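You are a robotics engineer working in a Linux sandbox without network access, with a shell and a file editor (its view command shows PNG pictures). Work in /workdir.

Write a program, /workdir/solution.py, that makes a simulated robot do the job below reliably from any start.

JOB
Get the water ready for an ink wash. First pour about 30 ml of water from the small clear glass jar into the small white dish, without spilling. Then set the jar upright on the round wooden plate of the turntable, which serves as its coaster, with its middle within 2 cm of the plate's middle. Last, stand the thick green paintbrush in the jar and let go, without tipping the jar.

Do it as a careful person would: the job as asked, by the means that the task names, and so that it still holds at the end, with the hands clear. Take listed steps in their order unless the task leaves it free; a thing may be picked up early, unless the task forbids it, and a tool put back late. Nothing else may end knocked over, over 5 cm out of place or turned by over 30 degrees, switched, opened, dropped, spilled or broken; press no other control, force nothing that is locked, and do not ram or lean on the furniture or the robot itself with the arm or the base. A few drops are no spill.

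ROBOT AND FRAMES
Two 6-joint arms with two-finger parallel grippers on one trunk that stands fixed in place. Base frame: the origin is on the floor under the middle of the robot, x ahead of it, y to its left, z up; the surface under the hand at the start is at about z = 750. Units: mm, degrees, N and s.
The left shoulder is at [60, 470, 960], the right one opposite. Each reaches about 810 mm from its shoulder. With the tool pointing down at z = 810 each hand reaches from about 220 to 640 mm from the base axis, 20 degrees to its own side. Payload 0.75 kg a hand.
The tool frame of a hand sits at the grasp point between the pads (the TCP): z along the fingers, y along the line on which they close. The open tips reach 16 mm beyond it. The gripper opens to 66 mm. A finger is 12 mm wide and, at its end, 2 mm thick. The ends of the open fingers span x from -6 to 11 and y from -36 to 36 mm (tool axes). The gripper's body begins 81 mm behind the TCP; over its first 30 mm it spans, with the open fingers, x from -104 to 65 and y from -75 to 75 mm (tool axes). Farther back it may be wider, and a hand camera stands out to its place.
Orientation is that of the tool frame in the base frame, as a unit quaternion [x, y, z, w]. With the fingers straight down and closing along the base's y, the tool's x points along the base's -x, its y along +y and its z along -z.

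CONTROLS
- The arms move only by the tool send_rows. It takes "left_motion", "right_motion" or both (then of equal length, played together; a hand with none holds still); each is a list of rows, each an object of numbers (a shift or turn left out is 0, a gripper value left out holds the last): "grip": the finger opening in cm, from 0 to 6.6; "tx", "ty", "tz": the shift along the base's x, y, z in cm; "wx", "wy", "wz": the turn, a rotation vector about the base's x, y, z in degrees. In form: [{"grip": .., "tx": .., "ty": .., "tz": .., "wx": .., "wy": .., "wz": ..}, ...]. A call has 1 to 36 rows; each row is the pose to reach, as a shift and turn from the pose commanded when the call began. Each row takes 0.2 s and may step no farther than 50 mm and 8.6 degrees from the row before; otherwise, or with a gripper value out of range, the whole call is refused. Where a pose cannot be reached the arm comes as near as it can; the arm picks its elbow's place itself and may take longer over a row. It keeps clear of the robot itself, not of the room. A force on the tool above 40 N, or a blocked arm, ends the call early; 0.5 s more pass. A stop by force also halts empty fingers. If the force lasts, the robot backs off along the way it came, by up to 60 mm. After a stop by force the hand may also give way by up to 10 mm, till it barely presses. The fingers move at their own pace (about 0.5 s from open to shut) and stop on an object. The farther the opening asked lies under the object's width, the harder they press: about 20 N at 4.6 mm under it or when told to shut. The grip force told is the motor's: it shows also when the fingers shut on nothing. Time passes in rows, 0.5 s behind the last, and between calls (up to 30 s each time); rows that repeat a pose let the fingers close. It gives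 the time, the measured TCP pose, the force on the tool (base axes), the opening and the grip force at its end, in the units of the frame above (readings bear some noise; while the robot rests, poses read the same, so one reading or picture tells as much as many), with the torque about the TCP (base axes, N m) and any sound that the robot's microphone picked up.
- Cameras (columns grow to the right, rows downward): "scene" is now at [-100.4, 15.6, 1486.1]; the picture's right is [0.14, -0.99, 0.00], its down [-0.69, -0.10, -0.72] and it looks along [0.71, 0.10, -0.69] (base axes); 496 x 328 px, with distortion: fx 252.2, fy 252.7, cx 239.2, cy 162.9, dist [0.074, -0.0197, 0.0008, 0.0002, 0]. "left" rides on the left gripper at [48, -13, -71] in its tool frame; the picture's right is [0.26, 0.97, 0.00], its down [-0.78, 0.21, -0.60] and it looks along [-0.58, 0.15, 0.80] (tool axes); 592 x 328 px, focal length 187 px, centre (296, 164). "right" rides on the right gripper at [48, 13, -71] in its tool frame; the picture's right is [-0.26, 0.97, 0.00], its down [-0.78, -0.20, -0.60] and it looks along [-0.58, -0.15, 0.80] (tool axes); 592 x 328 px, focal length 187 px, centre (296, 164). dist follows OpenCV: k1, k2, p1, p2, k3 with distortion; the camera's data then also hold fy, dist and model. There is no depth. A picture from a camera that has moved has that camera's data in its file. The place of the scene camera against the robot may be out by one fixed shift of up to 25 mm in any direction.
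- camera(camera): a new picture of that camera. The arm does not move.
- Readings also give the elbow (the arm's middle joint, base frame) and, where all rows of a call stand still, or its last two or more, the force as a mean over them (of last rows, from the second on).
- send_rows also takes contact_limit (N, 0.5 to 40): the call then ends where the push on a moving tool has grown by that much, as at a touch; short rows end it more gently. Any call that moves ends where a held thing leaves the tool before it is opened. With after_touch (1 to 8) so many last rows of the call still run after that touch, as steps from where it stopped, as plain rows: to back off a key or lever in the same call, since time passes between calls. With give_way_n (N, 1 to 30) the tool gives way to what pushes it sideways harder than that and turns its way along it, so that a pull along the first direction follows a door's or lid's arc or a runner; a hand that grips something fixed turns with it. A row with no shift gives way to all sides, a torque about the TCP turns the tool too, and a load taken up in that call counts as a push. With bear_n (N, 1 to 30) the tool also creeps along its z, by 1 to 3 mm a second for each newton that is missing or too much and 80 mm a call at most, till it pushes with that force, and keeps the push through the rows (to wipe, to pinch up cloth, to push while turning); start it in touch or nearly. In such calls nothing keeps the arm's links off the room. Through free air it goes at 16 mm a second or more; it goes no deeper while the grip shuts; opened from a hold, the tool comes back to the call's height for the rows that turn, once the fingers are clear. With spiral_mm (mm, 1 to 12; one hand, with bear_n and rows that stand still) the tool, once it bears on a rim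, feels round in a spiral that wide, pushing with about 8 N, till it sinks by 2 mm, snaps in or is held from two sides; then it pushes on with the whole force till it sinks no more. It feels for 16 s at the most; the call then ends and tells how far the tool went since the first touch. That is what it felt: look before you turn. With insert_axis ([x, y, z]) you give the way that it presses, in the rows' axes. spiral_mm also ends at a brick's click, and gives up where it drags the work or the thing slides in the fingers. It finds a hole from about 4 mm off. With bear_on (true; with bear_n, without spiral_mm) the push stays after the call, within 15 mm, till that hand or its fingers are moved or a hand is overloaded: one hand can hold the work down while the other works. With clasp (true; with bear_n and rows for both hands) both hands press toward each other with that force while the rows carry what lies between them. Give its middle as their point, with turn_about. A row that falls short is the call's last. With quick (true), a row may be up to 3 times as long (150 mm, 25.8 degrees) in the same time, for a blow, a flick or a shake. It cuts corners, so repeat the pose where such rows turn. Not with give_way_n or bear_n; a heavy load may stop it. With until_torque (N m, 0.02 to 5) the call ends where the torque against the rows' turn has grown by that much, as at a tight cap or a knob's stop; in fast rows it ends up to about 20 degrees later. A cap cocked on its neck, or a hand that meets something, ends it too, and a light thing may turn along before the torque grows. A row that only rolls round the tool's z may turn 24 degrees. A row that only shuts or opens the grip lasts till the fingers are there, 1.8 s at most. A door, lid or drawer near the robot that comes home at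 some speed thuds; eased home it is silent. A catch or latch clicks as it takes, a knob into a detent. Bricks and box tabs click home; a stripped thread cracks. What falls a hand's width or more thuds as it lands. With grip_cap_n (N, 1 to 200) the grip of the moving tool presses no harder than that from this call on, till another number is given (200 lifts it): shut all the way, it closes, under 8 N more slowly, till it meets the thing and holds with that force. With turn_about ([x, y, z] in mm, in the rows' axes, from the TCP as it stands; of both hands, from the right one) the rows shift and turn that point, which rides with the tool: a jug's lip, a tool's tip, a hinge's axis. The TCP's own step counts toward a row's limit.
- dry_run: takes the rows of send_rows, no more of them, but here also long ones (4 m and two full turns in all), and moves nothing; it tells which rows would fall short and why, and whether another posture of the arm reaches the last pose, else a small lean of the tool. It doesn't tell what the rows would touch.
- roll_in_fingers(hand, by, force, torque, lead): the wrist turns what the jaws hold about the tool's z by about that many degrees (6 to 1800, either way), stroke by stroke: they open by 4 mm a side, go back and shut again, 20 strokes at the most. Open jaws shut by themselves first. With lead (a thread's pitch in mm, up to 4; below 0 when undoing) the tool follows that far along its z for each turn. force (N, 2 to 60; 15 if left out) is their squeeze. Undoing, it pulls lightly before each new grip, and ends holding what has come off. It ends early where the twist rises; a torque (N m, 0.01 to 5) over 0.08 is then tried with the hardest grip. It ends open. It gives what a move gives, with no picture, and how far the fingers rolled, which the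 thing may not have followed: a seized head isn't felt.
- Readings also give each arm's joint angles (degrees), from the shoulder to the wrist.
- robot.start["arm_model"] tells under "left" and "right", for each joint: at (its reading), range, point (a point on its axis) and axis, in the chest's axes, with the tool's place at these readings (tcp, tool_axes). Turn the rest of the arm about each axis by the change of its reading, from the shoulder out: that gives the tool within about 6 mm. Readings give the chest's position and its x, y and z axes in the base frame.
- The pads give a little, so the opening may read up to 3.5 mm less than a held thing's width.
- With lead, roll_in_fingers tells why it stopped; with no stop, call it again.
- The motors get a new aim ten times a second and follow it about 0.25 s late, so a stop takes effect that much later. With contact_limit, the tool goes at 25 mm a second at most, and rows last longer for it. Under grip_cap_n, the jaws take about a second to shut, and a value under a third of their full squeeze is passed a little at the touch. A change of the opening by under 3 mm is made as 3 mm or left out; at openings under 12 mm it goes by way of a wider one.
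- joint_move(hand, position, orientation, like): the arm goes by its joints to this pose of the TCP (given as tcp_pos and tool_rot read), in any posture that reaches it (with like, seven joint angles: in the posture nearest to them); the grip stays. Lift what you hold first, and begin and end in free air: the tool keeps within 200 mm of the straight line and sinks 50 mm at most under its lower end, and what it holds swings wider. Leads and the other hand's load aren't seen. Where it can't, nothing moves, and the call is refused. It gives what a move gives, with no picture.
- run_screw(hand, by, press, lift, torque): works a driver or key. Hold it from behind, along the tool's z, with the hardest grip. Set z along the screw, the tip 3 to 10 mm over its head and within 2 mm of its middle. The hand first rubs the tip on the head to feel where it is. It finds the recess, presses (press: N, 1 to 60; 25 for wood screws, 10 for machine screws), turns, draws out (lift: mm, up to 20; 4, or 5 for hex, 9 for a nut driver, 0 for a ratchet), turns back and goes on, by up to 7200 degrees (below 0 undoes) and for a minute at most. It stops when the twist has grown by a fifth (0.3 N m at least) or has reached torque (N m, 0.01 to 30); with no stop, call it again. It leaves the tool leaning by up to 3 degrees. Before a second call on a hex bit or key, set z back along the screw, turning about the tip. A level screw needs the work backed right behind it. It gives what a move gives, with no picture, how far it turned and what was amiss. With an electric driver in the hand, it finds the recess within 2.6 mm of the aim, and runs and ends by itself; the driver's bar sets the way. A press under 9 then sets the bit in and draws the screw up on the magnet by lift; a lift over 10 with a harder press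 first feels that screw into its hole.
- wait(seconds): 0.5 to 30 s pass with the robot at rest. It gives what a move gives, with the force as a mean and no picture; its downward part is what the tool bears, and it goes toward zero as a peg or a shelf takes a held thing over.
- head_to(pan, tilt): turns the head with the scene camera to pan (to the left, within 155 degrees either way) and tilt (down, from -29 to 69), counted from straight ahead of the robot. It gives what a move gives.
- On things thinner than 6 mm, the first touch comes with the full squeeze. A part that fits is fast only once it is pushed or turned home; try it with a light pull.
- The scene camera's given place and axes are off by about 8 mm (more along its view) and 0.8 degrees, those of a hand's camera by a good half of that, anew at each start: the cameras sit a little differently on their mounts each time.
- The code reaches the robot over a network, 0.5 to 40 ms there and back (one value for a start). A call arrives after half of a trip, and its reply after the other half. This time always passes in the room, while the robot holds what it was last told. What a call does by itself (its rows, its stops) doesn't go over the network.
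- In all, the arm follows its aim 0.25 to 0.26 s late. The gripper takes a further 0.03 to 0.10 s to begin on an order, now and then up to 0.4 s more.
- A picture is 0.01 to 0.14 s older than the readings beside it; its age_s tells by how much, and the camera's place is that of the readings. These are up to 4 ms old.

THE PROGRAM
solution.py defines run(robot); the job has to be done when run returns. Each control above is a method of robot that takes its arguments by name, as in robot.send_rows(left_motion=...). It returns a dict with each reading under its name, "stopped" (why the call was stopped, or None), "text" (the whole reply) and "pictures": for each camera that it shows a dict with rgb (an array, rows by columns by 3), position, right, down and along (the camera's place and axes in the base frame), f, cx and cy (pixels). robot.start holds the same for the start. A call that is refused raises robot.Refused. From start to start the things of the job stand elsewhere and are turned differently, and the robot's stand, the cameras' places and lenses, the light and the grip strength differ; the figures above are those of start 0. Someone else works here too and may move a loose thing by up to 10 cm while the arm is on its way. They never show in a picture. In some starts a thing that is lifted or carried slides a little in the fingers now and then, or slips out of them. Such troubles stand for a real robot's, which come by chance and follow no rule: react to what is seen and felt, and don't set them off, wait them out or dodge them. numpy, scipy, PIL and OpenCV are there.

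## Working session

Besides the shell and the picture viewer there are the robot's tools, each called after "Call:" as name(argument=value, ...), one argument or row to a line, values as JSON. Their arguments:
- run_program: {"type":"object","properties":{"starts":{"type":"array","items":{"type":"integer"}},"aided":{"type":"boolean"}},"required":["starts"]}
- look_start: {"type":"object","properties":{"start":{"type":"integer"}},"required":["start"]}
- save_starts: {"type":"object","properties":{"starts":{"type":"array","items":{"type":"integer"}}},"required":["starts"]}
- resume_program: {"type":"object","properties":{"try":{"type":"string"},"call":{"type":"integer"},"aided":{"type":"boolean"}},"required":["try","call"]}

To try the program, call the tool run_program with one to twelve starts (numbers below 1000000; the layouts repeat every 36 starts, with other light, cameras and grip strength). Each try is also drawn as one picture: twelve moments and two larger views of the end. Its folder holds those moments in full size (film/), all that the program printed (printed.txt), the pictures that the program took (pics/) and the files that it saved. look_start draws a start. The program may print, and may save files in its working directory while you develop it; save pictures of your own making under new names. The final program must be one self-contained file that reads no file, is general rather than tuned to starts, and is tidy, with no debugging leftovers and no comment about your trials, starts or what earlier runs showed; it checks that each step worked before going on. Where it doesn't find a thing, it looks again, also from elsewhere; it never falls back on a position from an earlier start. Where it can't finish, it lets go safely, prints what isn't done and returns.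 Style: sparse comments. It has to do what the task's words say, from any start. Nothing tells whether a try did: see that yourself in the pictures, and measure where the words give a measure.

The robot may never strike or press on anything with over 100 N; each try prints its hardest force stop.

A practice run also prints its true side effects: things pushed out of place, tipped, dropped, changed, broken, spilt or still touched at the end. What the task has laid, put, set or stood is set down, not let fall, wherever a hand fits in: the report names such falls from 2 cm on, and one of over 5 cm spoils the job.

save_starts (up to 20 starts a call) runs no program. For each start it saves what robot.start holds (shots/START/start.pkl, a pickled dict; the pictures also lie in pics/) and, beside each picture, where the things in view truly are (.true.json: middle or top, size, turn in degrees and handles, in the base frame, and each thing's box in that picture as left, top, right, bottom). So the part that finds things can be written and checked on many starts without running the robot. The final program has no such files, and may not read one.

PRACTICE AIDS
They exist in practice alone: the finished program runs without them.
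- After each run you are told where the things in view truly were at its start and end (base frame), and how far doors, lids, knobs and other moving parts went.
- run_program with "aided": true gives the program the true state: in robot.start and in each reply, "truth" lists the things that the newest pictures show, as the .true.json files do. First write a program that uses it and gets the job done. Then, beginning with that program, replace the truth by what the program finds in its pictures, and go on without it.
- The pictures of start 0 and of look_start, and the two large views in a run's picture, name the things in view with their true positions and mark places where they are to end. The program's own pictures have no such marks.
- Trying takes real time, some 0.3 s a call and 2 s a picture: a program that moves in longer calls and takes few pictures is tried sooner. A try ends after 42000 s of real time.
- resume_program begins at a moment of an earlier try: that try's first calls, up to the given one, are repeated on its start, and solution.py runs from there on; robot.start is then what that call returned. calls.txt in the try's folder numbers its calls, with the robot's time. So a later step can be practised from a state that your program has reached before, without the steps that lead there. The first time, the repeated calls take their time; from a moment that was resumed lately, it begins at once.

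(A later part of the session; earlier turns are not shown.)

```bash
cd /workdir && wc -l p/*.py && cat p/a_arm.py p/b_view.py
```

```text
  199 p/a_arm.py
  104 p/b_view.py
  140 p/c_ring.py
   42 p/d_brush.py
  463 p/e_job.py
  226 p/old_d_jar.py
   22 p/x_data1.py
    8 p/x_data2.py
    5 p/x_run.py
   48 p/z_spy.py
 1257 total
"""Pour water from the jar into the dish, set the jar on the turntable, stand the brush in it.

Lengths are in mm, angles in degrees, volumes in ml.
"""
from collections import namedtuple

import cv2
import numpy as np
from scipy.optimize import least_squares
from scipy.spatial.transform import Rotation

UP = np.array([0.0, 0.0, 1.0])
TABLE = 750.0


class Failed(Exception):
    pass


def vec(*values):
    return np.array(values, float)


def norm(v):
    return float(np.linalg.norm(v))


def unit(v):
    return np.asarray(v, float) / norm(v)


def flat(v):
    return vec(v[0], v[1], 0)


def sin(angle):
    return np.sin(np.radians(angle))


def cos(angle):
    return np.cos(np.radians(angle))


def turn(rotvec):
    return Rotation.from_rotvec(np.radians(rotvec)).as_matrix()


def rotvec(matrix):
    return np.degrees(Rotation.from_matrix(matrix).as_rotvec())


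def swing(a, b):
    """Rotation vector of the shortest turn from direction a to direction b."""
    axis = np.cross(a, b)
    return axis / (norm(axis) + 1e-12) * np.degrees(np.arctan2(norm(axis), a @ b))


def axes(z, x):
    z = unit(z)
    x = unit(x - z * (x @ z))
    return np.stack([x, np.cross(z, x), z], 1)


class Arm:
    JOINTS = [0, 1, 3, 4, 5, 6]
    # How far friction holds each joint behind its command.
    LAG = vec(0.15, 1.25, 0.6, 0.25, 0.25, 0.25)

    def __init__(self, robot, name, readings):
        self.robot, self.name, self.readings = robot, name, readings
        self.side = 1 if name == "left" else -1
        model, chest = robot.start["arm_model"][name], vec(*robot.start["chest position"])
        self.zero, self.limits, points, spins = (
            np.array(model[key], float)[self.JOINTS] for key in ("at", "range", "point", "axis"))
        self.points = points + chest
        self.spins = spins / np.linalg.norm(spins, axis=1)[:, None]
        self.tool = model["tcp"] + chest, turn(rotvec(np.transpose(model["tool_axes"])))
        self.shoulder = chest + vec(60, 470 * self.side, 0)
        self.heading = np.zeros(6)
        self.mounts = []
        # What the camera has shown of the readings' errors: in each joint, and in height besides.
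        self.offsets, self.doubt, self.lift = np.zeros(6), np.diag(vec(0, 1, 1, 3, 2, 2) ** 2), np.zeros(3)

    def read(self, key):
        return np.array(self.readings[f"{self.name}_{key}"], float)

    def joints(self):
        return self.read("joint angles")[self.JOINTS] + self.offsets

    def pose(self):
        (p0, R0, _, _), (p, R, _, _) = self.forward(self.joints() - self.offsets), self.forward(self.joints())
        return self.read("tcp_pos") + p - p0 + self.lift, R @ R0.T @ Rotation.from_quat(self.read("tool_rot")).as_matrix()

    def level(self, sight, top):
        """Learn from this sight of a level circle at height `top`. Gives its centre."""
        before, (_, _, points, spins) = self.pose(), self.forward(self.joints())
        effect = np.c_[spins[:, :2], np.radians(np.cross(spins, sight.centre - points)[:, 2])].T
        miss = np.r_[swing(sight.normal, UP)[:2], top - (sight.centre - self.lift)[2]]
        gain = self.doubt @ effect.T @ np.linalg.inv(effect @ self.doubt @ effect.T + np.diag(vec(0.7, 0.7, 4) ** 2))
        self.offsets = self.offsets + gain @ miss
        self.doubt = self.doubt - gain @ effect @ self.doubt + np.diag(vec(0, 0.05, 0.05, 0.1, 0.1, 0.1) ** 2)
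        p, R = self.pose()
        return self.level_height(p + R @ before[1].T @ (sight.centre - before[0]), top)

    def level_height(self, centre, top):
        self.lift = self.lift + UP * (top - centre[2])
        return vec(*centre[:2], top)

    def width(self):
        return float(self.read("gripper_width"))

    def forward(self, joints):
        R, t, points, spins = np.eye(3), np.zeros(3), [], []
        for point, spin, step in zip(self.points, self.spins, turn(self.spins * (joints - self.zero)[:, None])):
            points.append(R @ point + t)
            spins.append(R @ spin)
            R, t = R @ step, t + R @ (point - step @ point)
        return R @ self.tool[0] + t, R @ self.tool[1], np.array(points), np.array(spins)

    def inverse(self, p, R, joints=None):
        joints, p = self.joints() if joints is None else joints, p - self.lift
        for _ in range(80):
            at, S, points, spins = self.forward(joints)
            miss = np.r_[p - at, 200 * np.radians(rotvec(R @ S.T))]
            if norm(miss) < 0.05:
                break
            J = np.r_[np.cross(spins, at - points).T, 200 * spins.T]
            step = np.degrees(J.T @ np.linalg.solve(J @ J.T + 25 * np.eye(6), miss))
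            joints = np.clip(joints + step * min(1, 15 / np.abs(step).max()), *self.limits.T)
        return joints

    def reaches(self, p, R):
        return norm(p - 200 * R[:, 2] - self.shoulder) < 568

    def follow(self, poses, grip=None, **options):
        """Play the poses, one a row, with each joint led by its lag. True if nothing stopped it."""
        joints = rest = self.inverse(*self.pose())
        p0, R0 = self.forward(joints - self.offsets + self.heading * self.LAG)[:2]
        rows = [np.zeros(6)]
        for p, R in poses:
            joints = self.inverse(p, R, joints)
            moves = np.abs(joints - rest) > 0.08
            self.heading = np.where(moves, np.sign(joints - rest), self.heading)
            rest = np.where(moves, joints, rest)
            p, R = self.forward(joints - self.offsets + self.heading * self.LAG)[:2]
            row = np.r_[p - p0, rotvec(R @ R0.T)]
            size = max(norm(row[:3] - rows[-1][:3]) / 48, norm(rotvec(turn(row[3:]) @ turn(-rows[-1][3:]))) / 8.3)
            rows += list(np.linspace(rows[-1], row, int(size) + 2)[1:])
        motion = [dict(zip(("tx", "ty", "tz", "wx", "wy", "wz"), map(float, row / vec(10, 10, 10, 1, 1, 1))))
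                  for row in rows[1:]]
        if grip is not None:
            motion[0]["grip"] = grip / 10
        reply = self.robot.send_rows(**{f"{self.name}_motion": motion}, **options)
        self.readings.update(reply)
        if reply["stopped"]:
            self.heading = np.zeros(6)
        return not reply["stopped"]

    def move(self, p=None, R=None, grip=None, step=35, spin=6, hold=0, about=np.zeros(3), **options):
        """Carry the tool point `about` along a straight line, by `step` mm and `spin` degrees a row."""
        p0, R0 = self.pose()
        p, R = p0 if p is None else p, R0 if R is None else R
        twist = rotvec(R @ R0.T)
        count = int(max(norm(p - p0) / step, norm(twist) / spin)) + 1
        poses = []
        for part in np.r_[np.arange(1, count + 1) / count, np.ones(hold)]:
            S = turn(twist * part) @ R0
            poses.append(((1 - part) * (p0 + R0 @ about) + part * (p + R @ about) - S @ about, S))
        return all(self.follow(poses[i:i + 24], grip, **options) for i in range(0, len(poses), 24))

    def settle(self, p, R, within=2.0, **options):
        """Move, and make up for what the soft joints have missed."""
        for _ in range(3):
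            if not self.move(p, R, **options):
                return False
            if norm(self.pose()[0] - p) < within:
                break
        return True

    def outward(self, point):
        return unit(flat(point - self.shoulder))

    def leaning(self, point, lean):
        """Tool axes for fingers that point down and, by `lean`, away from the shoulder."""
        out = self.outward(point)
        return axes(out * sin(lean) - UP * cos(lean), -out)

    def viewpoint(self, point, distance, lean=15):
        """A pose that shows the point in the part of the picture which the fingers leave free."""
        for lean in range(lean, 76, 5):
            R = self.leaning(point, lean)
            p = point - R @ (vec(48, -13 * self.side, -71) + distance * unit([-0.22, 0.05 * self.side, 1]))
            if self.reaches(p, R):
                break
        return p, R

    def picture(self):
        return self.robot.camera(camera=self.name)["pictures"][self.name]["rgb"]


FOCUS, CENTRE = 187.3, vec(295.5, 163.5)
# A finger's two tip corners, a point on each of its long edges and its bulging root,
# in tool axes, with y counted from its inner face.
FINGER = np.array([[8.3, 0.6, 16.8], [-1.3, 0, 15.2], [17.5, 21.7, -30], [-21, 5.4, -40],
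                   [25, 32, -46], [14, 32, -52], [20, 24, -69], [34, 9, -60], [-23, 11, -107]])


def sample(image, pixels):
    places = pixels.reshape(-1, 2).astype(np.float32)
    padded = np.resize(places, (len(places) // 1024 + 1, 1024, 2))
    values = cv2.remap(image, padded, None, cv2.INTER_LINEAR, borderMode=cv2.BORDER_REPLICATE)
    return values.reshape(-1, *image.shape[2:])[:len(places)].reshape(pixels.shape[:-1] + image.shape[2:])


def peaks(scores, steps):
    """Place and height of the best score in each row."""
    best = np.clip(scores.argmax(-1), 1, len(steps) - 2)
    a, b, c = (np.take_along_axis(scores, best[..., None] + i, -1)[..., 0] for i in (-1, 0, 1))
    return steps[best] + np.clip((a - c) / 2 / np.minimum(a - 2 * b + c, -1e-9), -1, 1) * (steps[1] - steps[0]), b


def fingers(width):
    finger = FINGER + vec(0, width / 2, 0)
    return finger, finger * vec(1, -1, 1)


class View:
    """A hand camera's picture. Its places are those that the arm's readings give them from this pose."""

    def __init__(self, arm, rgb=None):
        self.arm = arm
        self.rgb = (arm.picture() if rgb is None else rgb).astype(np.float32)
        self.grey = np.log(self.rgb.mean(2) + 15)
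        self.blue = np.log(self.rgb[..., 2] + 15)
        self.red = np.log(self.rgb[..., 0] + 15)
        self.tint = self.blue - self.red
        self.tcp, self.tool = arm.pose()
        if arm.width() > 27 and len(arm.mounts) < 7:
            arm.mounts.append(self.find_mount())
        self.place(np.median(arm.mounts, 0))

    def place(self, mount):
        side = self.arm.side
        camera = axes(vec(-0.5765, 0.1535 * side, 0.8025), vec(0.2565 * side, 0.9665, 0))
        self.eye = self.tcp + self.tool @ (vec(48, -13 * side, -71) + mount[:3])
        self.axes = self.tool @ turn(mount[3:]) @ camera
        self.free = np.ones(self.grey.shape, np.float32)
        for finger in fingers(self.arm.width()):
            outline = np.int32(self.pixels(self.tcp + finger @ self.tool.T).round())
            for part in (outline[:4], outline[2:]):
                cv2.fillConvexPoly(self.free, cv2.convexHull(part), 0)
        self.free = cv2.erode(self.free, np.ones((7, 7)), borderValue=0)

    def pixels(self, points):
        local = (points - self.eye) @ self.axes
        return FOCUS * local[..., :2] / np.maximum(local[..., 2:], 1) + CENTRE

    def shows(self, points):
        """Which points are in the picture and not behind a finger."""
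        pixels, local = self.pixels(points), (points - self.tcp) @ self.tool
        in_front = (local[..., 0] > 12) & (np.linalg.norm(local, axis=-1) < 70) & (np.abs(pixels - CENTRE) < CENTRE).all(-1)
        return in_front | (sample(self.free, pixels) > 0.5)

    def rays(self, pixels):
        return np.concatenate([(pixels - CENTRE) / FOCUS, np.ones_like(pixels[..., :1])], -1) @ self.axes.T

    def across(self, points, along, outward):
        """Pixels of points on a line, and the line's normals there."""
        pixels = self.pixels(points)
        normals = (self.pixels(points + 0.1 * along) - pixels)[..., ::-1] * vec(1, -1)
        normals *= np.sign(np.sum(normals * (self.pixels(points + 0.1 * outward) - pixels), -1, keepdims=True))
        return pixels, normals / (np.linalg.norm(normals, axis=-1, keepdims=True) + 1e-12)

    def find_mount(self):
        """How the camera sits on the hand, from the outline of the open fingers."""
        edges = [(f[i] + part * (f[j] - f[i]), f[j] - f[i], f[i] + f[j] - 2 * f[:4].mean(0))
                 for f in fingers(self.arm.width())
                 for i, j, parts in ((0, 1, (0.25, 0.75, 5)), (0, 2, (0.063, 0.47, 14)), (1, 3, (0.06, 0.6, 14)))
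                 for part in np.linspace(*parts)]
        points, along, outward = np.transpose(edges, (1, 0, 2)) @ self.tool.T
        points = points + self.tcp
        self.place(np.zeros(6))
        normals = self.across(points, along, outward)[1]
        centre = self.eye

        def drawn(mount):
            moved = (points - centre - self.tool @ mount[:3]) @ self.tool @ turn(mount[3:]) @ self.tool.T
            return self.pixels(centre + moved)

        shifts = np.mgrid[-16:17, -12:13, -15:16:3].reshape(3, -1).T
        pixels = self.pixels(points - (shifts @ self.tool.T)[:, None])
        contrast = sample(self.grey, pixels + 2 * normals) - sample(self.grey, pixels - 2 * normals)
        mount = np.r_[shifts[np.clip(contrast, -0.5, 0.5).mean(1).argmax()], 0, 0, 0].astype(float)
        for reach in (4, 2.5):
            steps = np.arange(-reach, reach + 0.1, 0.5)
            pixels = drawn(mount)[:, None] + steps[:, None] * normals[:, None]
            light = self.rgb.mean(2)
            offsets, strength = peaks(sample(light, pixels + normals[:, None]) - sample(light, pixels - normals[:, None]), steps)
            found = drawn(mount) + offsets[:, None] * normals
            mount = least_squares(lambda m: np.r_[np.sum((drawn(m) - found) * normals, 1)[strength > 8], 1.5 * m[3:]],
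                                  mount, loss="soft_l1", f_scale=0.4).x
        return mount
```

```bash
cd /workdir && cat p/c_ring.py p/d_brush.py
```

```text
def circles(centres, normals, radius, count):
    """Points round the circles, counterclockwise about their normals."""
    u = np.cross(normals, vec(0.6, 0.8, 0))
    u /= np.linalg.norm(u, axis=-1, keepdims=True)
    angles = np.arange(count)[:, None] * 360 / count
    spokes = cos(angles) * u[..., None, :] + sin(angles) * np.cross(normals, u)[..., None, :]
    return centres[..., None, :] + np.asarray(radius)[..., None, None] * spokes


def outline(view, points):
    """Pixels of closed curves seen from above, their outward normals and which of them show."""
    pixels = view.pixels(points)
    normals = (np.roll(pixels, -1, -2) - np.roll(pixels, 1, -2))[..., ::-1] * vec(-1, 1)
    return pixels, normals / (np.linalg.norm(normals, axis=-1, keepdims=True) + 1e-9), view.shows(points)


def scores(view, cue, points):
    pixels, normals, shown = outline(view, points)
    total = np.sum(np.clip(cue(view, pixels, normals), -0.3, 1) * shown, -1)
    return total / np.maximum(shown.sum(-1), 0.6 * points.shape[-2])


def trace(view, cue, points, reach):
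    """Find a curve near these points. Gives its misses for other points, and how many could show."""
    pixels, normals, shown = outline(view, points)
    steps = np.arange(-reach, reach + 0.1, 0.5)
    offsets, strength = peaks(cue(view, pixels[:, None] + steps[:, None] * normals[:, None], normals[:, None]), steps)
    found, good = pixels + offsets[:, None] * normals, shown & (strength > 0.5)
    return lambda others: np.sum((view.pixels(others) - found) * normals, 1)[good], max(shown.sum(), 0.6 * len(points))


def softened(misses):
    return np.sign(misses) * np.sqrt(np.log1p((misses / 0.7) ** 2))


def dark_line(view, pixels, normals):
    beside = np.minimum(sample(view.grey, pixels + 3 * normals), sample(view.grey, pixels - 3 * normals))
    return (beside - sample(view.grey, pixels)) / 0.12


def white_inside(view, pixels, normals):
    inside, outside, beyond = (sample(view.blue, pixels + step * normals) for step in (-1.5, 1.5, 6))
    white = sample(view.tint, pixels - 3 * normals) > -0.25
    return np.minimum(inside - outside, 2 * (inside - beyond)) * white / 0.35


def light_inside(view, pixels, normals):
    return (sample(view.grey, pixels - 2 * normals) - sample(view.grey, pixels + 2 * normals)) / 0.1


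def water_inside(view, pixels, normals):
    """Water is darker in red, or bluer, than what lies round it."""
    total = 0
    for image in (-view.red, view.tint):
        inner, inside, outside = (sample(image, pixels + step * normals) for step in (-5, -1.25, 1.25))
        total = total + np.maximum(np.minimum(inside - outside, 2 * (inner - outside)), 0)
    return total / 0.11


Sight = namedtuple("Sight", "centre normal seen depth wet")


class Round:
    """A kind of thing that is known by the circle at its top, and by the edge of the water in it."""

    def __init__(self, name, radius, height, cue, water_cue=None, bore=None):
        self.name, self.radius, self.height, self.cue = name, radius, height, cue
        self.water_cue, self.bore = water_cue, bore

    def water(self, centre, normal, depth, count=96, up=None):
        middle = centre - np.multiply.outer(depth, normal)
        points = circles(middle, normal, np.interp(depth, *self.bore), count)
        return points if up is None else points - ((points - middle[..., None, :]) @ up / (normal @ up))[..., None] * normal

    def fit(self, view, centre, normal, expected=UP, tilt=3.0, depth=None, pinched=False):
        cues = [self.cue] if depth is None else [self.cue, self.water_cue]

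        def curves(x):
            normal = turn(x[3:6]) @ expected
            return [circles(x[:3], normal, self.radius, 96)] + [self.water(x[:3], normal, d, up=UP if pinched else None) for d in x[6:]]

        def misses(x):
            return [miss(points) for (miss, _), points in zip(traces, curves(x))]

        def priors(x):
            inward = view.tool[:, 1] * view.arm.side
            off_pad = ((curves(x)[0] - view.tcp) @ inward).min() + view.arm.width() / 2 + 0.4 if pinched else 0
            return np.r_[x[3:6] / tilt, (x[:3] - centre) / 30, PADW * off_pad]

        x = np.r_[centre, swing(expected, normal), [] if depth is None else depth]
        for reach in (5, 3, 2) if depth is None else (3, 2):
            traces = [trace(view, cue, points, reach) for cue, points in zip(cues, curves(x))]
            x = least_squares(lambda x: np.r_[softened(np.concatenate(misses(x))), priors(x)], x, max_nfev=15).x
        seen = [np.sum(np.abs(miss) < 1) / count for miss, (_, count) in zip(misses(x), traces)]
        return Sight(x[:3], turn(x[3:6]) @ expected, seen[0], *((x[6], seen[1]) if len(cues) > 1 else (None, 0)))

    def follow(self, view, centre, normal, pivot, turns, shifts, **options):
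        """The best sight near this one, among these turns about the pivot and these shifts."""
        guesses = []
        for R in turn(turns):
            centres = pivot + R @ (centre - pivot) + shifts
            merit = scores(view, self.cue, circles(centres, R @ normal, self.radius, 32))
            guesses.append((merit.max(), centres[merit.argmax()], R @ normal))
        guesses.sort(key=lambda guess: -guess[0])
        return max((self.fit(view, c, n, normal, **options) for _, c, n in guesses[:3]), key=lambda s: s.seen)

    def gauge(self, view, sight, depths=None, pinched=False):
        """The sight with the water's depth below the rim."""
        depths = np.arange(self.bore[0][0], self.bore[0][-1], 0.5) if depths is None else depths
        merit = scores(view, self.water_cue, self.water(sight.centre, sight.normal, depths, 64, UP if pinched else None))
        return self.fit(view, sight.centre, sight.normal, sight.normal, depth=depths[merit.argmax()], pinched=pinched)

    def find(self, view, near=None, within=400, floor=TABLE):
        """The best sight of the thing standing upright on `floor`, or None."""
        top = floor + self.height
        near = vec(480, 50, top) if near is None else vec(*near[:2], top)
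        grid = np.arange(-within, within, 1 + max(view.eye[2] - top, 60) / 130 * (self.radius / 30) ** 0.5)
        places = near + np.stack(np.meshgrid(grid, grid, [0]), -1).reshape(-1, 3)
        u, v = view.pixels(places).T
        reach = min(420 + self.radius, (view.eye[2] - top) / sin(20))
        places = places[(u > 0) & (u < 592) & (v > -10) & (v < 260) & (places[:, 0] < 790)
                        & (np.linalg.norm(places - view.eye, axis=1) < reach)]
        if not len(places):
            return None
        layers = [view.eye + (places - view.eye) * scale for scale in (0.88, 0.92, 0.96, 1, 1.04, 1.08, 1.13)]
        merit = np.concatenate([scores(view, self.cue, circles(layer, UP, self.radius, 32)) for layer in layers])
        centres, sights = np.concatenate(layers), []
        for _ in range(4):
            best = centres[merit.argmax()]
            merit[np.linalg.norm(view.pixels(centres) - view.pixels(best), axis=1) < 4] = -1
            sights.append(self.fit(view, best, UP))
        sights = [s for s in sights if s.normal[2] > cos(9) and abs(s.centre[2] - top) < 40 and s.seen > 0.62]
        return max(sights, key=lambda s: s.seen, default=None)


JAR = Round("jar", 30, 87, dark_line, water_inside, ([14, 72], [33.7, 33.7]))
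DISH = Round("dish", 44.5, 27, white_inside)
PLATE = Round("plate", 108, 44, light_inside)
PADW = 1.5

# The brush, measured from the tip of its bristles.
FERRULE_END, BRUSH_LENGTH = 53, 190
Brush = namedtuple("Brush", "tip along")


def green_spots(view, origin, u, v):
    """The green patches of the picture, laid on the plane through `origin`, as arrays of points."""
    red, green, blue = np.moveaxis(view.rgb + 8, 2, 0)
    greenness = np.minimum(green / red - 1.12, green / blue - 1.05) * view.free
    plane = origin + u[:, None] + v
    count, labels = cv2.connectedComponents(np.uint8(sample(greenness, view.pixels(plane)) > 0))
    return [plane[labels == label] for label in range(1, count) if np.sum(labels == label) > 40]


def lying_brush(view, near, within):
    """The brush that lies on the level plane through `near`, or None."""
    steps = np.arange(-within, within, 1.0)[:, None]
    for spot in green_spots(view, near, steps * vec(1, 0, 0), steps * vec(0, 1, 0)):
        middle = spot.mean(0)
        along, across = np.linalg.svd(spot - middle, full_matrices=False)[2][:2]
        first, last = np.percentile((spot - middle) @ along, (0.3, 99.7))
        if not (105 < last - first < 165 and 2 < np.std(spot @ across) < 7):
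            continue
        for end, tail, way in ((first, last, 1), (last, first, -1)):
            ferrule = middle + (end - way * np.arange(5, 22)[:, None]) * along
            left, silver, right = (sample(view.blue, view.pixels(ferrule + side * across)).mean() for side in (-13, 0, 13))
            if silver > max(left, right) + 0.25 and view.shows(np.r_[ferrule, [middle + (tail + 4 * way) * along]]).all():
                return Brush(middle + (end - way * FERRULE_END) * along, way * along)


def brush_near(view, expected, sideways):
    """The brush near where it is expected, taken to be off only lengthwise and `sideways`, or None."""
    spots = green_spots(view, expected.tip + 105 * expected.along, np.arange(-70, 71.0)[:, None] * sideways,
                        np.arange(-110, 111.0)[:, None] * expected.along)
    for spot in sorted(spots, key=lambda spot: np.min(spot @ expected.along)):
        middle = spot.mean(0)
        along, across = np.linalg.svd(spot - middle, full_matrices=False)[2][:2]
        along = along * np.sign(along @ expected.along)
        first, last = np.percentile((spot - middle) @ along, (0.5, 99.5))
        if last - first > 30 and np.std(spot @ across) < 7 and along @ expected.along > cos(35):
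            return Brush(middle + (first - FERRULE_END) * along, along)
```

```bash
cd /workdir && cat p/e_job.py
```

```text
PLATE_TOP = TABLE + PLATE.height
# Points on the jar's outside, from the middle of its rim, with z along its axis.
JAR_SKIN = np.concatenate([circles(-depth * UP, UP, 31 if depth < 12 else 35, 24) for depth in np.linspace(0, 87, 30)])
ML_PER_MM, MOUTH = 3.57, 28.3
WANTED, ENOUGH = 30, 23
PINCH_LEAN, PINCH_FLARE, PINCH_DEPTH = 25, 15, 18
BRUSH_GRIP, BRUSH_SLANT = 125, 9
POUR = dict(ahead=-15, gap=4, peak=9, shape=(0.4, 0.9, 1, 1, 1, 0.4))


class Lost(Exception):
    """A thing is no longer where it was seen or held."""


def lattice(*ranges):
    """All sums of multiples of these vectors, each given with its greatest multiple."""
    counts = np.meshgrid(*(np.arange(-most, most + 1) for _, most in ranges))
    return sum(count.reshape(-1, 1) * step for count, (step, _) in zip(counts, ranges))


def cube(step, most):
    return lattice(*((step * axis, most) for axis in np.eye(3)))


def apart(a, b):
    return norm(flat(a - b))


# How the jar sits in a hand: the middle of its rim and its axis in tool axes, the fingers' opening, how well it showed.
Hold = namedtuple("Hold", "arm rim axis width seen")


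class Job:
    def __init__(self, robot):
        readings = dict(robot.start)
        self.left, self.right = Arm(robot, "left", readings), Arm(robot, "right", readings)
        self.places = {}
        self.hold = None
        self.has_brush = False
        self.depth = None
        self.dips = 0

    # Looking

    def park(self, arm):
        p, spot = arm.pose()[0], vec(300, 400 * arm.side, 1060)
        if p[2] < 960:
            arm.move(vec(*p[:2], 970))
        arm.move(spot, arm.leaning(spot, 15), 66)

    def ground(self, point):
        return PLATE_TOP if PLATE in self.places and apart(point, self.places[PLATE]) < PLATE.radius else TABLE

    def see(self, view, kind, near=None, within=400):
        floors = (TABLE, PLATE_TOP) if kind is JAR else (TABLE,)
        sights = filter(None, (kind.find(view, near, within, floor) for floor in floors))
        sight = max(sights, key=lambda s: s.seen, default=None)
        say('see', kind.name, view.arm.name, sight and (sight.centre, swing(UP, sight.normal)[:2], round(sight.seen, 2)))
        return sight

    def note(self, arm, kind, sight):
        self.places[kind] = arm.level(sight, (self.ground(sight.centre) if kind is JAR else TABLE) + kind.height)
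        return self.places[kind]

    def search(self, arm, kind, distance=200):
        """Look where the thing was, then all over the work area, and confirm it from close by."""
        sweep = [vec(x, y * arm.side, 800) for x, y in
                 ((430, 230), (530, 90), (370, 60), (470, -80), (570, 280), (330, 330), (640, 120), (470, 420))]
        for spot in ([self.places[kind]] if kind in self.places else []) + sweep:
            arm.move(*arm.viewpoint(spot, 300), 66)
            view = View(arm)
            for other in {JAR, DISH, PLATE} - {kind} - set(self.places):
                glimpse = self.see(view, other)
                if glimpse:
                    self.places[other] = glimpse.centre
            sight = self.see(view, kind)
            if sight:
                arm.move(*arm.viewpoint(sight.centre, distance))
                view = View(arm)
                sight = self.see(view, kind, sight.centre, 130)
            if sight and sight.seen > 0.7:
                self.note(arm, kind, sight)
                return view, sight
        raise Failed(f"the {kind.name} is not to be seen")

    # Moving with care

    def go(self, arm, p, R, **options):
        for _ in range(2):
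            if arm.settle(p, R, **options):
                return
            if arm.width() < 1.5:
                break
        raise Lost

    def touch_down(self, arm, p, R, give):
        """Lower the tool to p and on, till the soft arm stays `give` mm behind its command."""
        self.go(arm, p + 6 * UP, R, within=2.5, step=6, spin=2)
        behind = 0
        while behind < give:
            aim = arm.pose()[0] - 4 * UP
            if aim[2] < p[2] - 25:
                raise Lost
            if not arm.move(aim, step=2):
                break
            behind = max(0, behind + arm.pose()[0][2] - aim[2] - 0.5)
        say('down', arm.pose()[0] - p, behind)

    def release(self, arm, opening=28):
        self.hold, self.has_brush = None, False
        arm.move(grip=opening, hold=2)
        p, R = arm.pose()
        arm.move(p - 70 * R[:, 2], step=10)

    # The jar

    def pinch_pose(self, arm, rim):
        """The jar is wider than the hand, so its wall is pinched, along the slope from neck to shoulder."""
        out = arm.outward(rim)
        flare = turn(-arm.side * PINCH_FLARE * out)
        for lean in range(PINCH_LEAN, 56, 3):
            R = flare @ arm.leaning(rim, lean)
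            tips = rim - 30 * arm.side * np.cross(UP, out) + PINCH_DEPTH * flare @ (out * sin(lean) / cos(lean) / 2 - UP)
            p = tips - R @ vec(3.5, 0, 16)
            if arm.reaches(p, R) and arm.reaches(p - 100 * R[:, 2], R):
                return p, R
        raise Failed("the jar is out of reach")

    def approach_jar(self, arm):
        """Bring the fingers to just above the jar, and gauge the water on the way."""
        rim, depths = self.places[JAR], []
        for back in (100, 70, 45):
            for _ in range(4):
                p, R = self.pinch_pose(arm, rim)
                arm.move(p - back * R[:, 2], R, 28, step=20)
                view = View(arm)
                sight = self.see(view, JAR, rim, 120)
                if not sight:
                    raise Lost
                water = JAR.gauge(view, sight)
                say('water', water.depth, water.wet, swing(sight.normal, water.normal))
                if water.wet > 0.5:
                    sight = water
                    depths.append(water.depth)
                before, rim = rim, self.note(arm, JAR, sight)
                if norm(rim - before) < back / 4:
                    break
        return depths

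    def take_jar(self, arm):
        rim = self.places[JAR]
        for _ in range(3):
            p, R = self.pinch_pose(arm, rim)
            arm.move(p, R, step=8)
            sight = JAR.follow(View(arm), rim, UP, rim, np.zeros((1, 3)), cube(1.2, 10), tilt=8)
            if sight.seen < 0.4:
                raise Lost
            rim = sight.centre
            miss = self.pinch_pose(arm, rim)[0] - arm.pose()[0]
            say('in', sight.seen, miss, swing(UP, sight.normal), arm.lift[2], arm.offsets)
            if abs(miss @ R[:, 1]) < 4 and norm(miss) < 5 and abs(miss[2]) < 2:
                break
        p, R = arm.pose()
        self.hold = Hold(arm, (rim - p) @ R, UP @ R, 0, 1)
        arm.move(grip=0, hold=4)
        self.watch_jar()
        self.go(arm, arm.pose()[0] + 14 * UP, None, within=6, step=5)
        self.watch_jar()
        self.check_grip(-1)

    def rim(self):
        p, R = self.hold.arm.pose()
        return p + R @ self.hold.rim

    def watch_jar(self):
        """Measure anew how the jar sits in the fingers."""
        arm = self.hold.arm
        if arm.width() < 1.5:
            raise Lost
        view, (p, R) = View(arm), arm.pose()
        rim, axis, inward = self.rim(), R @ self.hold.axis, R[:, 1]
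        sight = JAR.fit(view, rim, axis, axis)
        if sight.seen < 0.85 * self.hold.seen or abs(arm.width() - self.hold.width) > 0.25:
            out = np.cross(inward, axis)
            turns = lattice((4 * inward, 4), (3.5 * out, 4)) + 7 * arm.side * arm.outward(rim)
            shifts = lattice((1.7 * axis, 8), (2.2 * out, 3), (1.5 * inward, 1)) - 8 * axis
            slid = JAR.follow(view, rim, axis, p, turns, shifts)
            sight = slid if slid.seen > sight.seen + 0.05 else sight
        say('held', sight.seen, (sight.centre - p) @ R, 'axis', sight.normal @ R * 57.3, 'tilt', norm(swing(UP, sight.normal)), 'w', arm.width(),
            'true', [SPY.truth.get('water jar', {}).get(k) for k in ('centre', 'tilt')])
        if sight.seen < 0.28:
            raise Lost
        self.hold = Hold(arm, (sight.centre - p) @ R, sight.normal @ R, arm.width(), sight.seen)
        return view

    def check_grip(self, most):
        """The jar has to be taken anew once its rim has slid to `most` mm beyond the TCP."""
        if abs(self.hold.arm.width() - self.hold.width) > 0.15:
            self.watch_jar()
        if self.hold.rim[2] > most:
            say('slid too far')
            raise Lost

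    def jar_pose(self, point, out, tilt=0.0, lip=False):
        """Tool pose that has the middle of the rim, or the lip, at this point; and the jar's skin then."""
        arm, rim, axis = self.hold[:3]
        jar = turn(-arm.side * tilt * out) @ axes(UP, out)
        R = jar @ axes(axis, np.cross(vec(0, 1, 0), axis)).T
        centre = point - lip * JAR.radius * arm.side * jar[:, 1]
        return centre - R @ rim, R, centre + JAR_SKIN @ jar.T

    def upright_pose(self, spot, height):
        return self.jar_pose(vec(*spot[:2], height), self.hold.arm.outward(spot))[:2]

    def rise_needed(self, skin, margin):
        """How far the jar has to go up to clear table, dish and plate."""
        ground = np.full(len(skin), TABLE)
        for kind in (DISH, PLATE):
            over = np.linalg.norm((skin - self.places[kind])[:, :2], axis=1) < kind.radius + margin
            ground[over] = np.maximum(ground[over], TABLE + kind.height + 1)
        return np.max(ground - skin[:, 2])

    def carry(self, goal, most):
        """Take the jar upright to above the goal, no higher than the things on the way ask."""
        start = self.rim()
        height = 16 + max(self.rise_needed(flat(spot) + JAR_SKIN, 15) for spot in np.linspace(start, goal, 30))
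        if apart(start, goal) > 30:
            height = max(height, TABLE + DISH.height + 10 + JAR.height)
        for spot in np.linspace(start, goal, int(apart(start, goal) / 120) + 2)[int(height < start[2] + 3):]:
            self.go(self.hold.arm, *self.upright_pose(spot, height), within=8, step=15, spin=3)
            self.check_grip(most)

    def put_jar(self, goal, most=6):
        arm = self.hold.arm
        self.carry(goal, most)
        self.touch_down(arm, *self.upright_pose(goal, self.ground(goal) + JAR.height), 6)
        self.places[JAR] = self.rim()
        say('put', [SPY.truth.get('water jar', {}).get(k) for k in ('centre', 'tilt')])
        self.release(arm)

    def free_spot(self, near, room):
        """The place next to `near` where the jar stands well clear of the plate's edge, and `room` mm from the dish."""
        plate = self.places[PLATE]
        spots = near + lattice((vec(6, 0, 0), 40), (vec(0, 6, 0), 40))
        spots = [spot for spot in spots if apart(spot, self.places[DISH]) > room and not 55 < apart(spot, plate) < 165
                 and abs(spot[0] - plate[0]) < 112 and 340 < apart(spot, self.hold.arm.shoulder) < 660]
        return min(spots, key=lambda spot: apart(spot, near), default=near)

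    # Pouring

    def pour_pose(self, tilt, ahead, gap, margin=1):
        """The jar's lip is `ahead` of the dish's middle, and the jar `gap` above what it would touch."""
        out = self.left.outward(self.places[DISH])
        p, R, skin = self.jar_pose(self.places[DISH] + ahead * np.cross(UP, out), out, tilt, True)
        return p + UP * (self.rise_needed(skin, margin) + gap), R

    def tilting(self, first, last):
        return [self.pour_pose(tilt, np.interp(tilt, (0, 28, 44), (-75, 0, POUR['ahead'])), np.interp(tilt, (28, 46), (18, 8)), 12)
                for tilt in np.linspace(first, last, int(abs(last - first) / 2.5) + 2)]

    def watch_dish(self, reach):
        arm, dish = self.left, self.places[DISH]
        sight = DISH.follow(self.watch_jar(), dish, UP, dish, np.zeros((1, 3)), cube(2, reach // 2), tilt=0.02)
        say('dish', sight.seen, sight.centre - dish)
        if sight.seen > 0.4:
            self.places[DISH] = arm.level_height(sight.centre, TABLE + DISH.height)
        p, R = arm.pose()
        T = SPY.truth
        if T:
            rim, axis = self.rim(), R @ self.hold.axis
            say('  tilt', norm(swing(UP, axis)), T['water jar']['tilt'], 'jar-dish error',
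                rim - 43 * axis - self.places[DISH] + 12.5 * UP - (vec(*T['water jar']['centre']) - T['mixing dish']['centre']))
        self.check_grip(1)
        return sight.seen > 0.4

    def tilt(self):
        return norm(swing(UP, self.left.pose()[1] @ self.hold.axis))

    def tip(self, amount):
        arm, dish = self.left, self.places[DISH]
        brim = np.degrees(np.arctan2(self.depth, MOUTH))
        ahead, gap = POUR['ahead'], POUR['gap']
        self.carry(dish - 105 * np.cross(UP, arm.outward(dish)), 1)
        try:
            arm.follow(self.tilting(0, 28))
            if not self.watch_dish(20):
                self.dish_moved = True
                raise Lost
            arm.follow(self.tilting(28, brim - 10))
            self.watch_dish(6)
            self.go(arm, *self.pour_pose(brim - 6, ahead, gap), step=4, spin=1.5)
            self.check_grip(1)
            say('ready', self.tilt(), SPY.truth.get('water jar'))
            tilts = [brim + POUR['peak'] * part for part in POUR['shape']] + [brim - 4]
            say('POUR', POUR, 'brim', brim, 'depth', self.depth)
            self.dips += 1
            if POUR['peak']:
                arm.follow([self.pour_pose(tilt, ahead, gap) for tilt in [brim - 2] + tilts] + self.tilting(brim - 10, 35))
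                self.watch_jar()
        finally:
            if arm.width() > 1.5:
                arm.follow(self.tilting(min(self.tilt(), brim - 10), 0))

    def pour(self):
        arm = self.left
        if PLATE not in self.places:
            self.search(arm, PLATE, 300)
        while True:
            self.search(arm, DISH)
            if self.dips:
                break
            self.search(arm, JAR)
            self.depth = np.median(self.approach_jar(arm))
            self.take_jar(arm)
            self.tip(WANTED)
            self.put_jar(self.free_spot(self.places[PLATE] + vec(-101, 134, 0), 110))
            print('depth', self.depth, np.array(self.approach_jar(arm)))
        for lean in (30, 45):
            arm.move(*arm.viewpoint(self.places[DISH], 170, lean), 66)
            View(arm)
        self.park(arm)

    # The jar on the plate

    def jar_offset(self, arm):
        """How far the jar stands from the plate's middle, as one picture shows them both."""
        for distance in (300, 260, 340):
            arm.move(*arm.viewpoint(self.places[PLATE] + 30 * UP, distance), 66)
            view = View(arm)
            plate, jar = self.see(view, PLATE, self.places[PLATE], 120), self.see(view, JAR, self.places[PLATE], 120)
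            if plate and jar:
                offset = flat(turn(swing(plate.normal, UP)) @ (jar.centre - plate.centre))
                self.places[JAR] = self.note(arm, PLATE, plate) + offset + JAR.height * UP
                T = SPY.truth
                say('offset', offset, T and vec(*T['water jar']['centre']) - T['turntable plate']['centre'])
                return offset
        raise Lost

    def place_jar(self):
        arm = self.right
        self.search(arm, PLATE, 300)
        self.search(arm, JAR)
        offset = None
        for _ in range(3):
            print('depth r', np.array(self.approach_jar(arm)))
            goal = self.places[PLATE] if offset is None else self.places[JAR] - offset
            self.take_jar(arm)
            self.put_jar(goal)
            offset = self.jar_offset(arm)
            if norm(offset) < 13:
                return
        raise Failed("the jar is off the plate's middle")

    # The brush

    def see_brush(self, near, within):
        view = View(self.right)
        brush = lying_brush(view, flat(near) + (self.ground(near) + 7) * UP, within)
        say('brush', brush and (brush.tip + 95 * brush.along, brush.along * 57.3), SPY.truth.get('ink brush', {}).get('centre'))
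        return brush

    def take_brush(self):
        arm, plate = self.right, self.places[PLATE]
        for x, y in ((0, -150), (-100, -150), (80, -180), (0, -270), (-130, 0), (0, 150)):
            spot = vec(plate[0] + x, plate[1] + y, TABLE)
            arm.move(*arm.viewpoint(spot, 300), 66)
            brush = self.see_brush(spot, 280)
            if brush:
                break
        else:
            raise Failed("the brush is not to be seen")
        for height in (140, 85):
            for _ in range(3):
                before, R = brush.tip + BRUSH_GRIP * brush.along, axes(-UP, -brush.along)
                arm.move(before + height * UP - (30 + 0.3 * height) * brush.along, R, 44)
                brush = self.see_brush(before, 200)
                if not brush:
                    raise Lost
                if norm(brush.tip + BRUSH_GRIP * brush.along - before) < 20:
                    break
        grip, across = brush.tip + BRUSH_GRIP * brush.along, np.cross(UP, brush.along)
        R = axes(sin(6) * across * np.sign(across @ (plate - grip)) - cos(6) * UP, -brush.along)
        for _ in range(3):
            p = flat(grip) + (self.ground(grip) + 1.5) * UP - R @ vec(3.5, 0, 16.5)
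            arm.settle(p - 24 * R[:, 2], R, grip=27, step=15)
            seen = brush_near(View(arm), brush, across)
            if not seen:
                raise Lost
            miss = (seen.tip + seen.along * ((grip - seen.tip) @ seen.along) - grip) @ across
            say('aside', miss, seen.along * 57.3, arm.pose()[0] + 24 * R[:, 2] - p)
            grip = grip + miss * across
            if abs(miss) < 3:
                break
        p = flat(grip) + (self.ground(grip) + 1.5) * UP - R @ vec(3.5, 0, 16.5)
        self.touch_down(arm, p, R, 3)
        arm.move(grip=0, hold=4)
        self.has_brush = True
        self.go(arm, arm.pose()[0] + 30 * UP, None, within=8, step=8)
        say('width', arm.width())
        if arm.width() < 4:
            raise Lost

    def brush_pose(self, tip, out):
        """Tool pose that holds the brush nearly upright, its top leaning outward, with its tip there."""
        R = axes(out * cos(BRUSH_SLANT) - UP * sin(BRUSH_SLANT), -UP)
        return tip - R @ vec(3.5 + BRUSH_GRIP, 0, 10), R

    def place_brush(self):
        arm, eye = self.right, self.left
        jar = self.places[JAR]
        # Turned aside from the forearm's line, where the wrist would lock.
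        out = turn(35 * UP) @ arm.outward(jar)
        along = UP * cos(BRUSH_SLANT) + out * sin(BRUSH_SLANT)
        self.take_brush()
        beside = vec(*arm.pose()[0][:2], jar[2] + 35)
        self.go(arm, *self.brush_pose(beside, out), within=10, step=16, spin=5)
        self.go(arm, *self.brush_pose(jar + 35 * along, out), within=4, step=16, spin=4)
        eye.move(*eye.viewpoint(jar + 30 * UP, 240, 45), 66)
        for _ in range(4):
            view = View(eye)
            sight = self.see(view, JAR, jar, 120)
            brush = brush_near(view, Brush(sight.centre + 25 * along, along), np.cross(along, np.cross(out, UP)))
            miss = sight.centre + 15 * brush.along - brush.tip
            T = SPY.truth
            say('hang', miss, swing(along, brush.along), [T.get('ink brush', {}).get(k) for k in ('centre', 'tilt', 'foot_top_z')], T.get('water jar', {}).get('centre'))
            if norm(miss) < 5:
                break
            self.go(arm, arm.pose()[0] + miss, None, step=8)
        self.go(arm, arm.pose()[0] + miss - (15 + 84) * brush.along, None, within=5, step=8)
        View(eye)
        say('low', [T.get('ink brush', {}).get(k) for k in ('centre', 'tilt', 'foot_top_z')])
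        self.release(arm, 40)
        View(eye)
        say('end', [T.get('ink brush', {}).get(k) for k in ('centre', 'tilt', 'foot_top_z')])
        self.park(arm)
        self.park(eye)

    # When something has slipped or was moved

    def recover(self):
        say('RECOVER')
        print('recover at', len(SPY.log))
        if self.hold:
            arm = self.hold.arm
            if arm.width() > 1.5:
                room, self.dish_moved = 185 if getattr(self, 'dish_moved', 0) else 100, False
                self.put_jar(self.free_spot(self.rim(), room), np.inf)
            else:
                self.places[JAR] = self.rim()
                self.release(arm)
        for arm in (self.left, self.right):
            p, R = arm.pose()
            if p[2] < 930:
                arm.move(p + (940 - p[2]) * UP, step=15)

    def attempt(self, step):
        for _ in range(6):
            try:
                return step()
            except Lost:
                self.recover()
        raise Failed("things kept slipping or moving")
```

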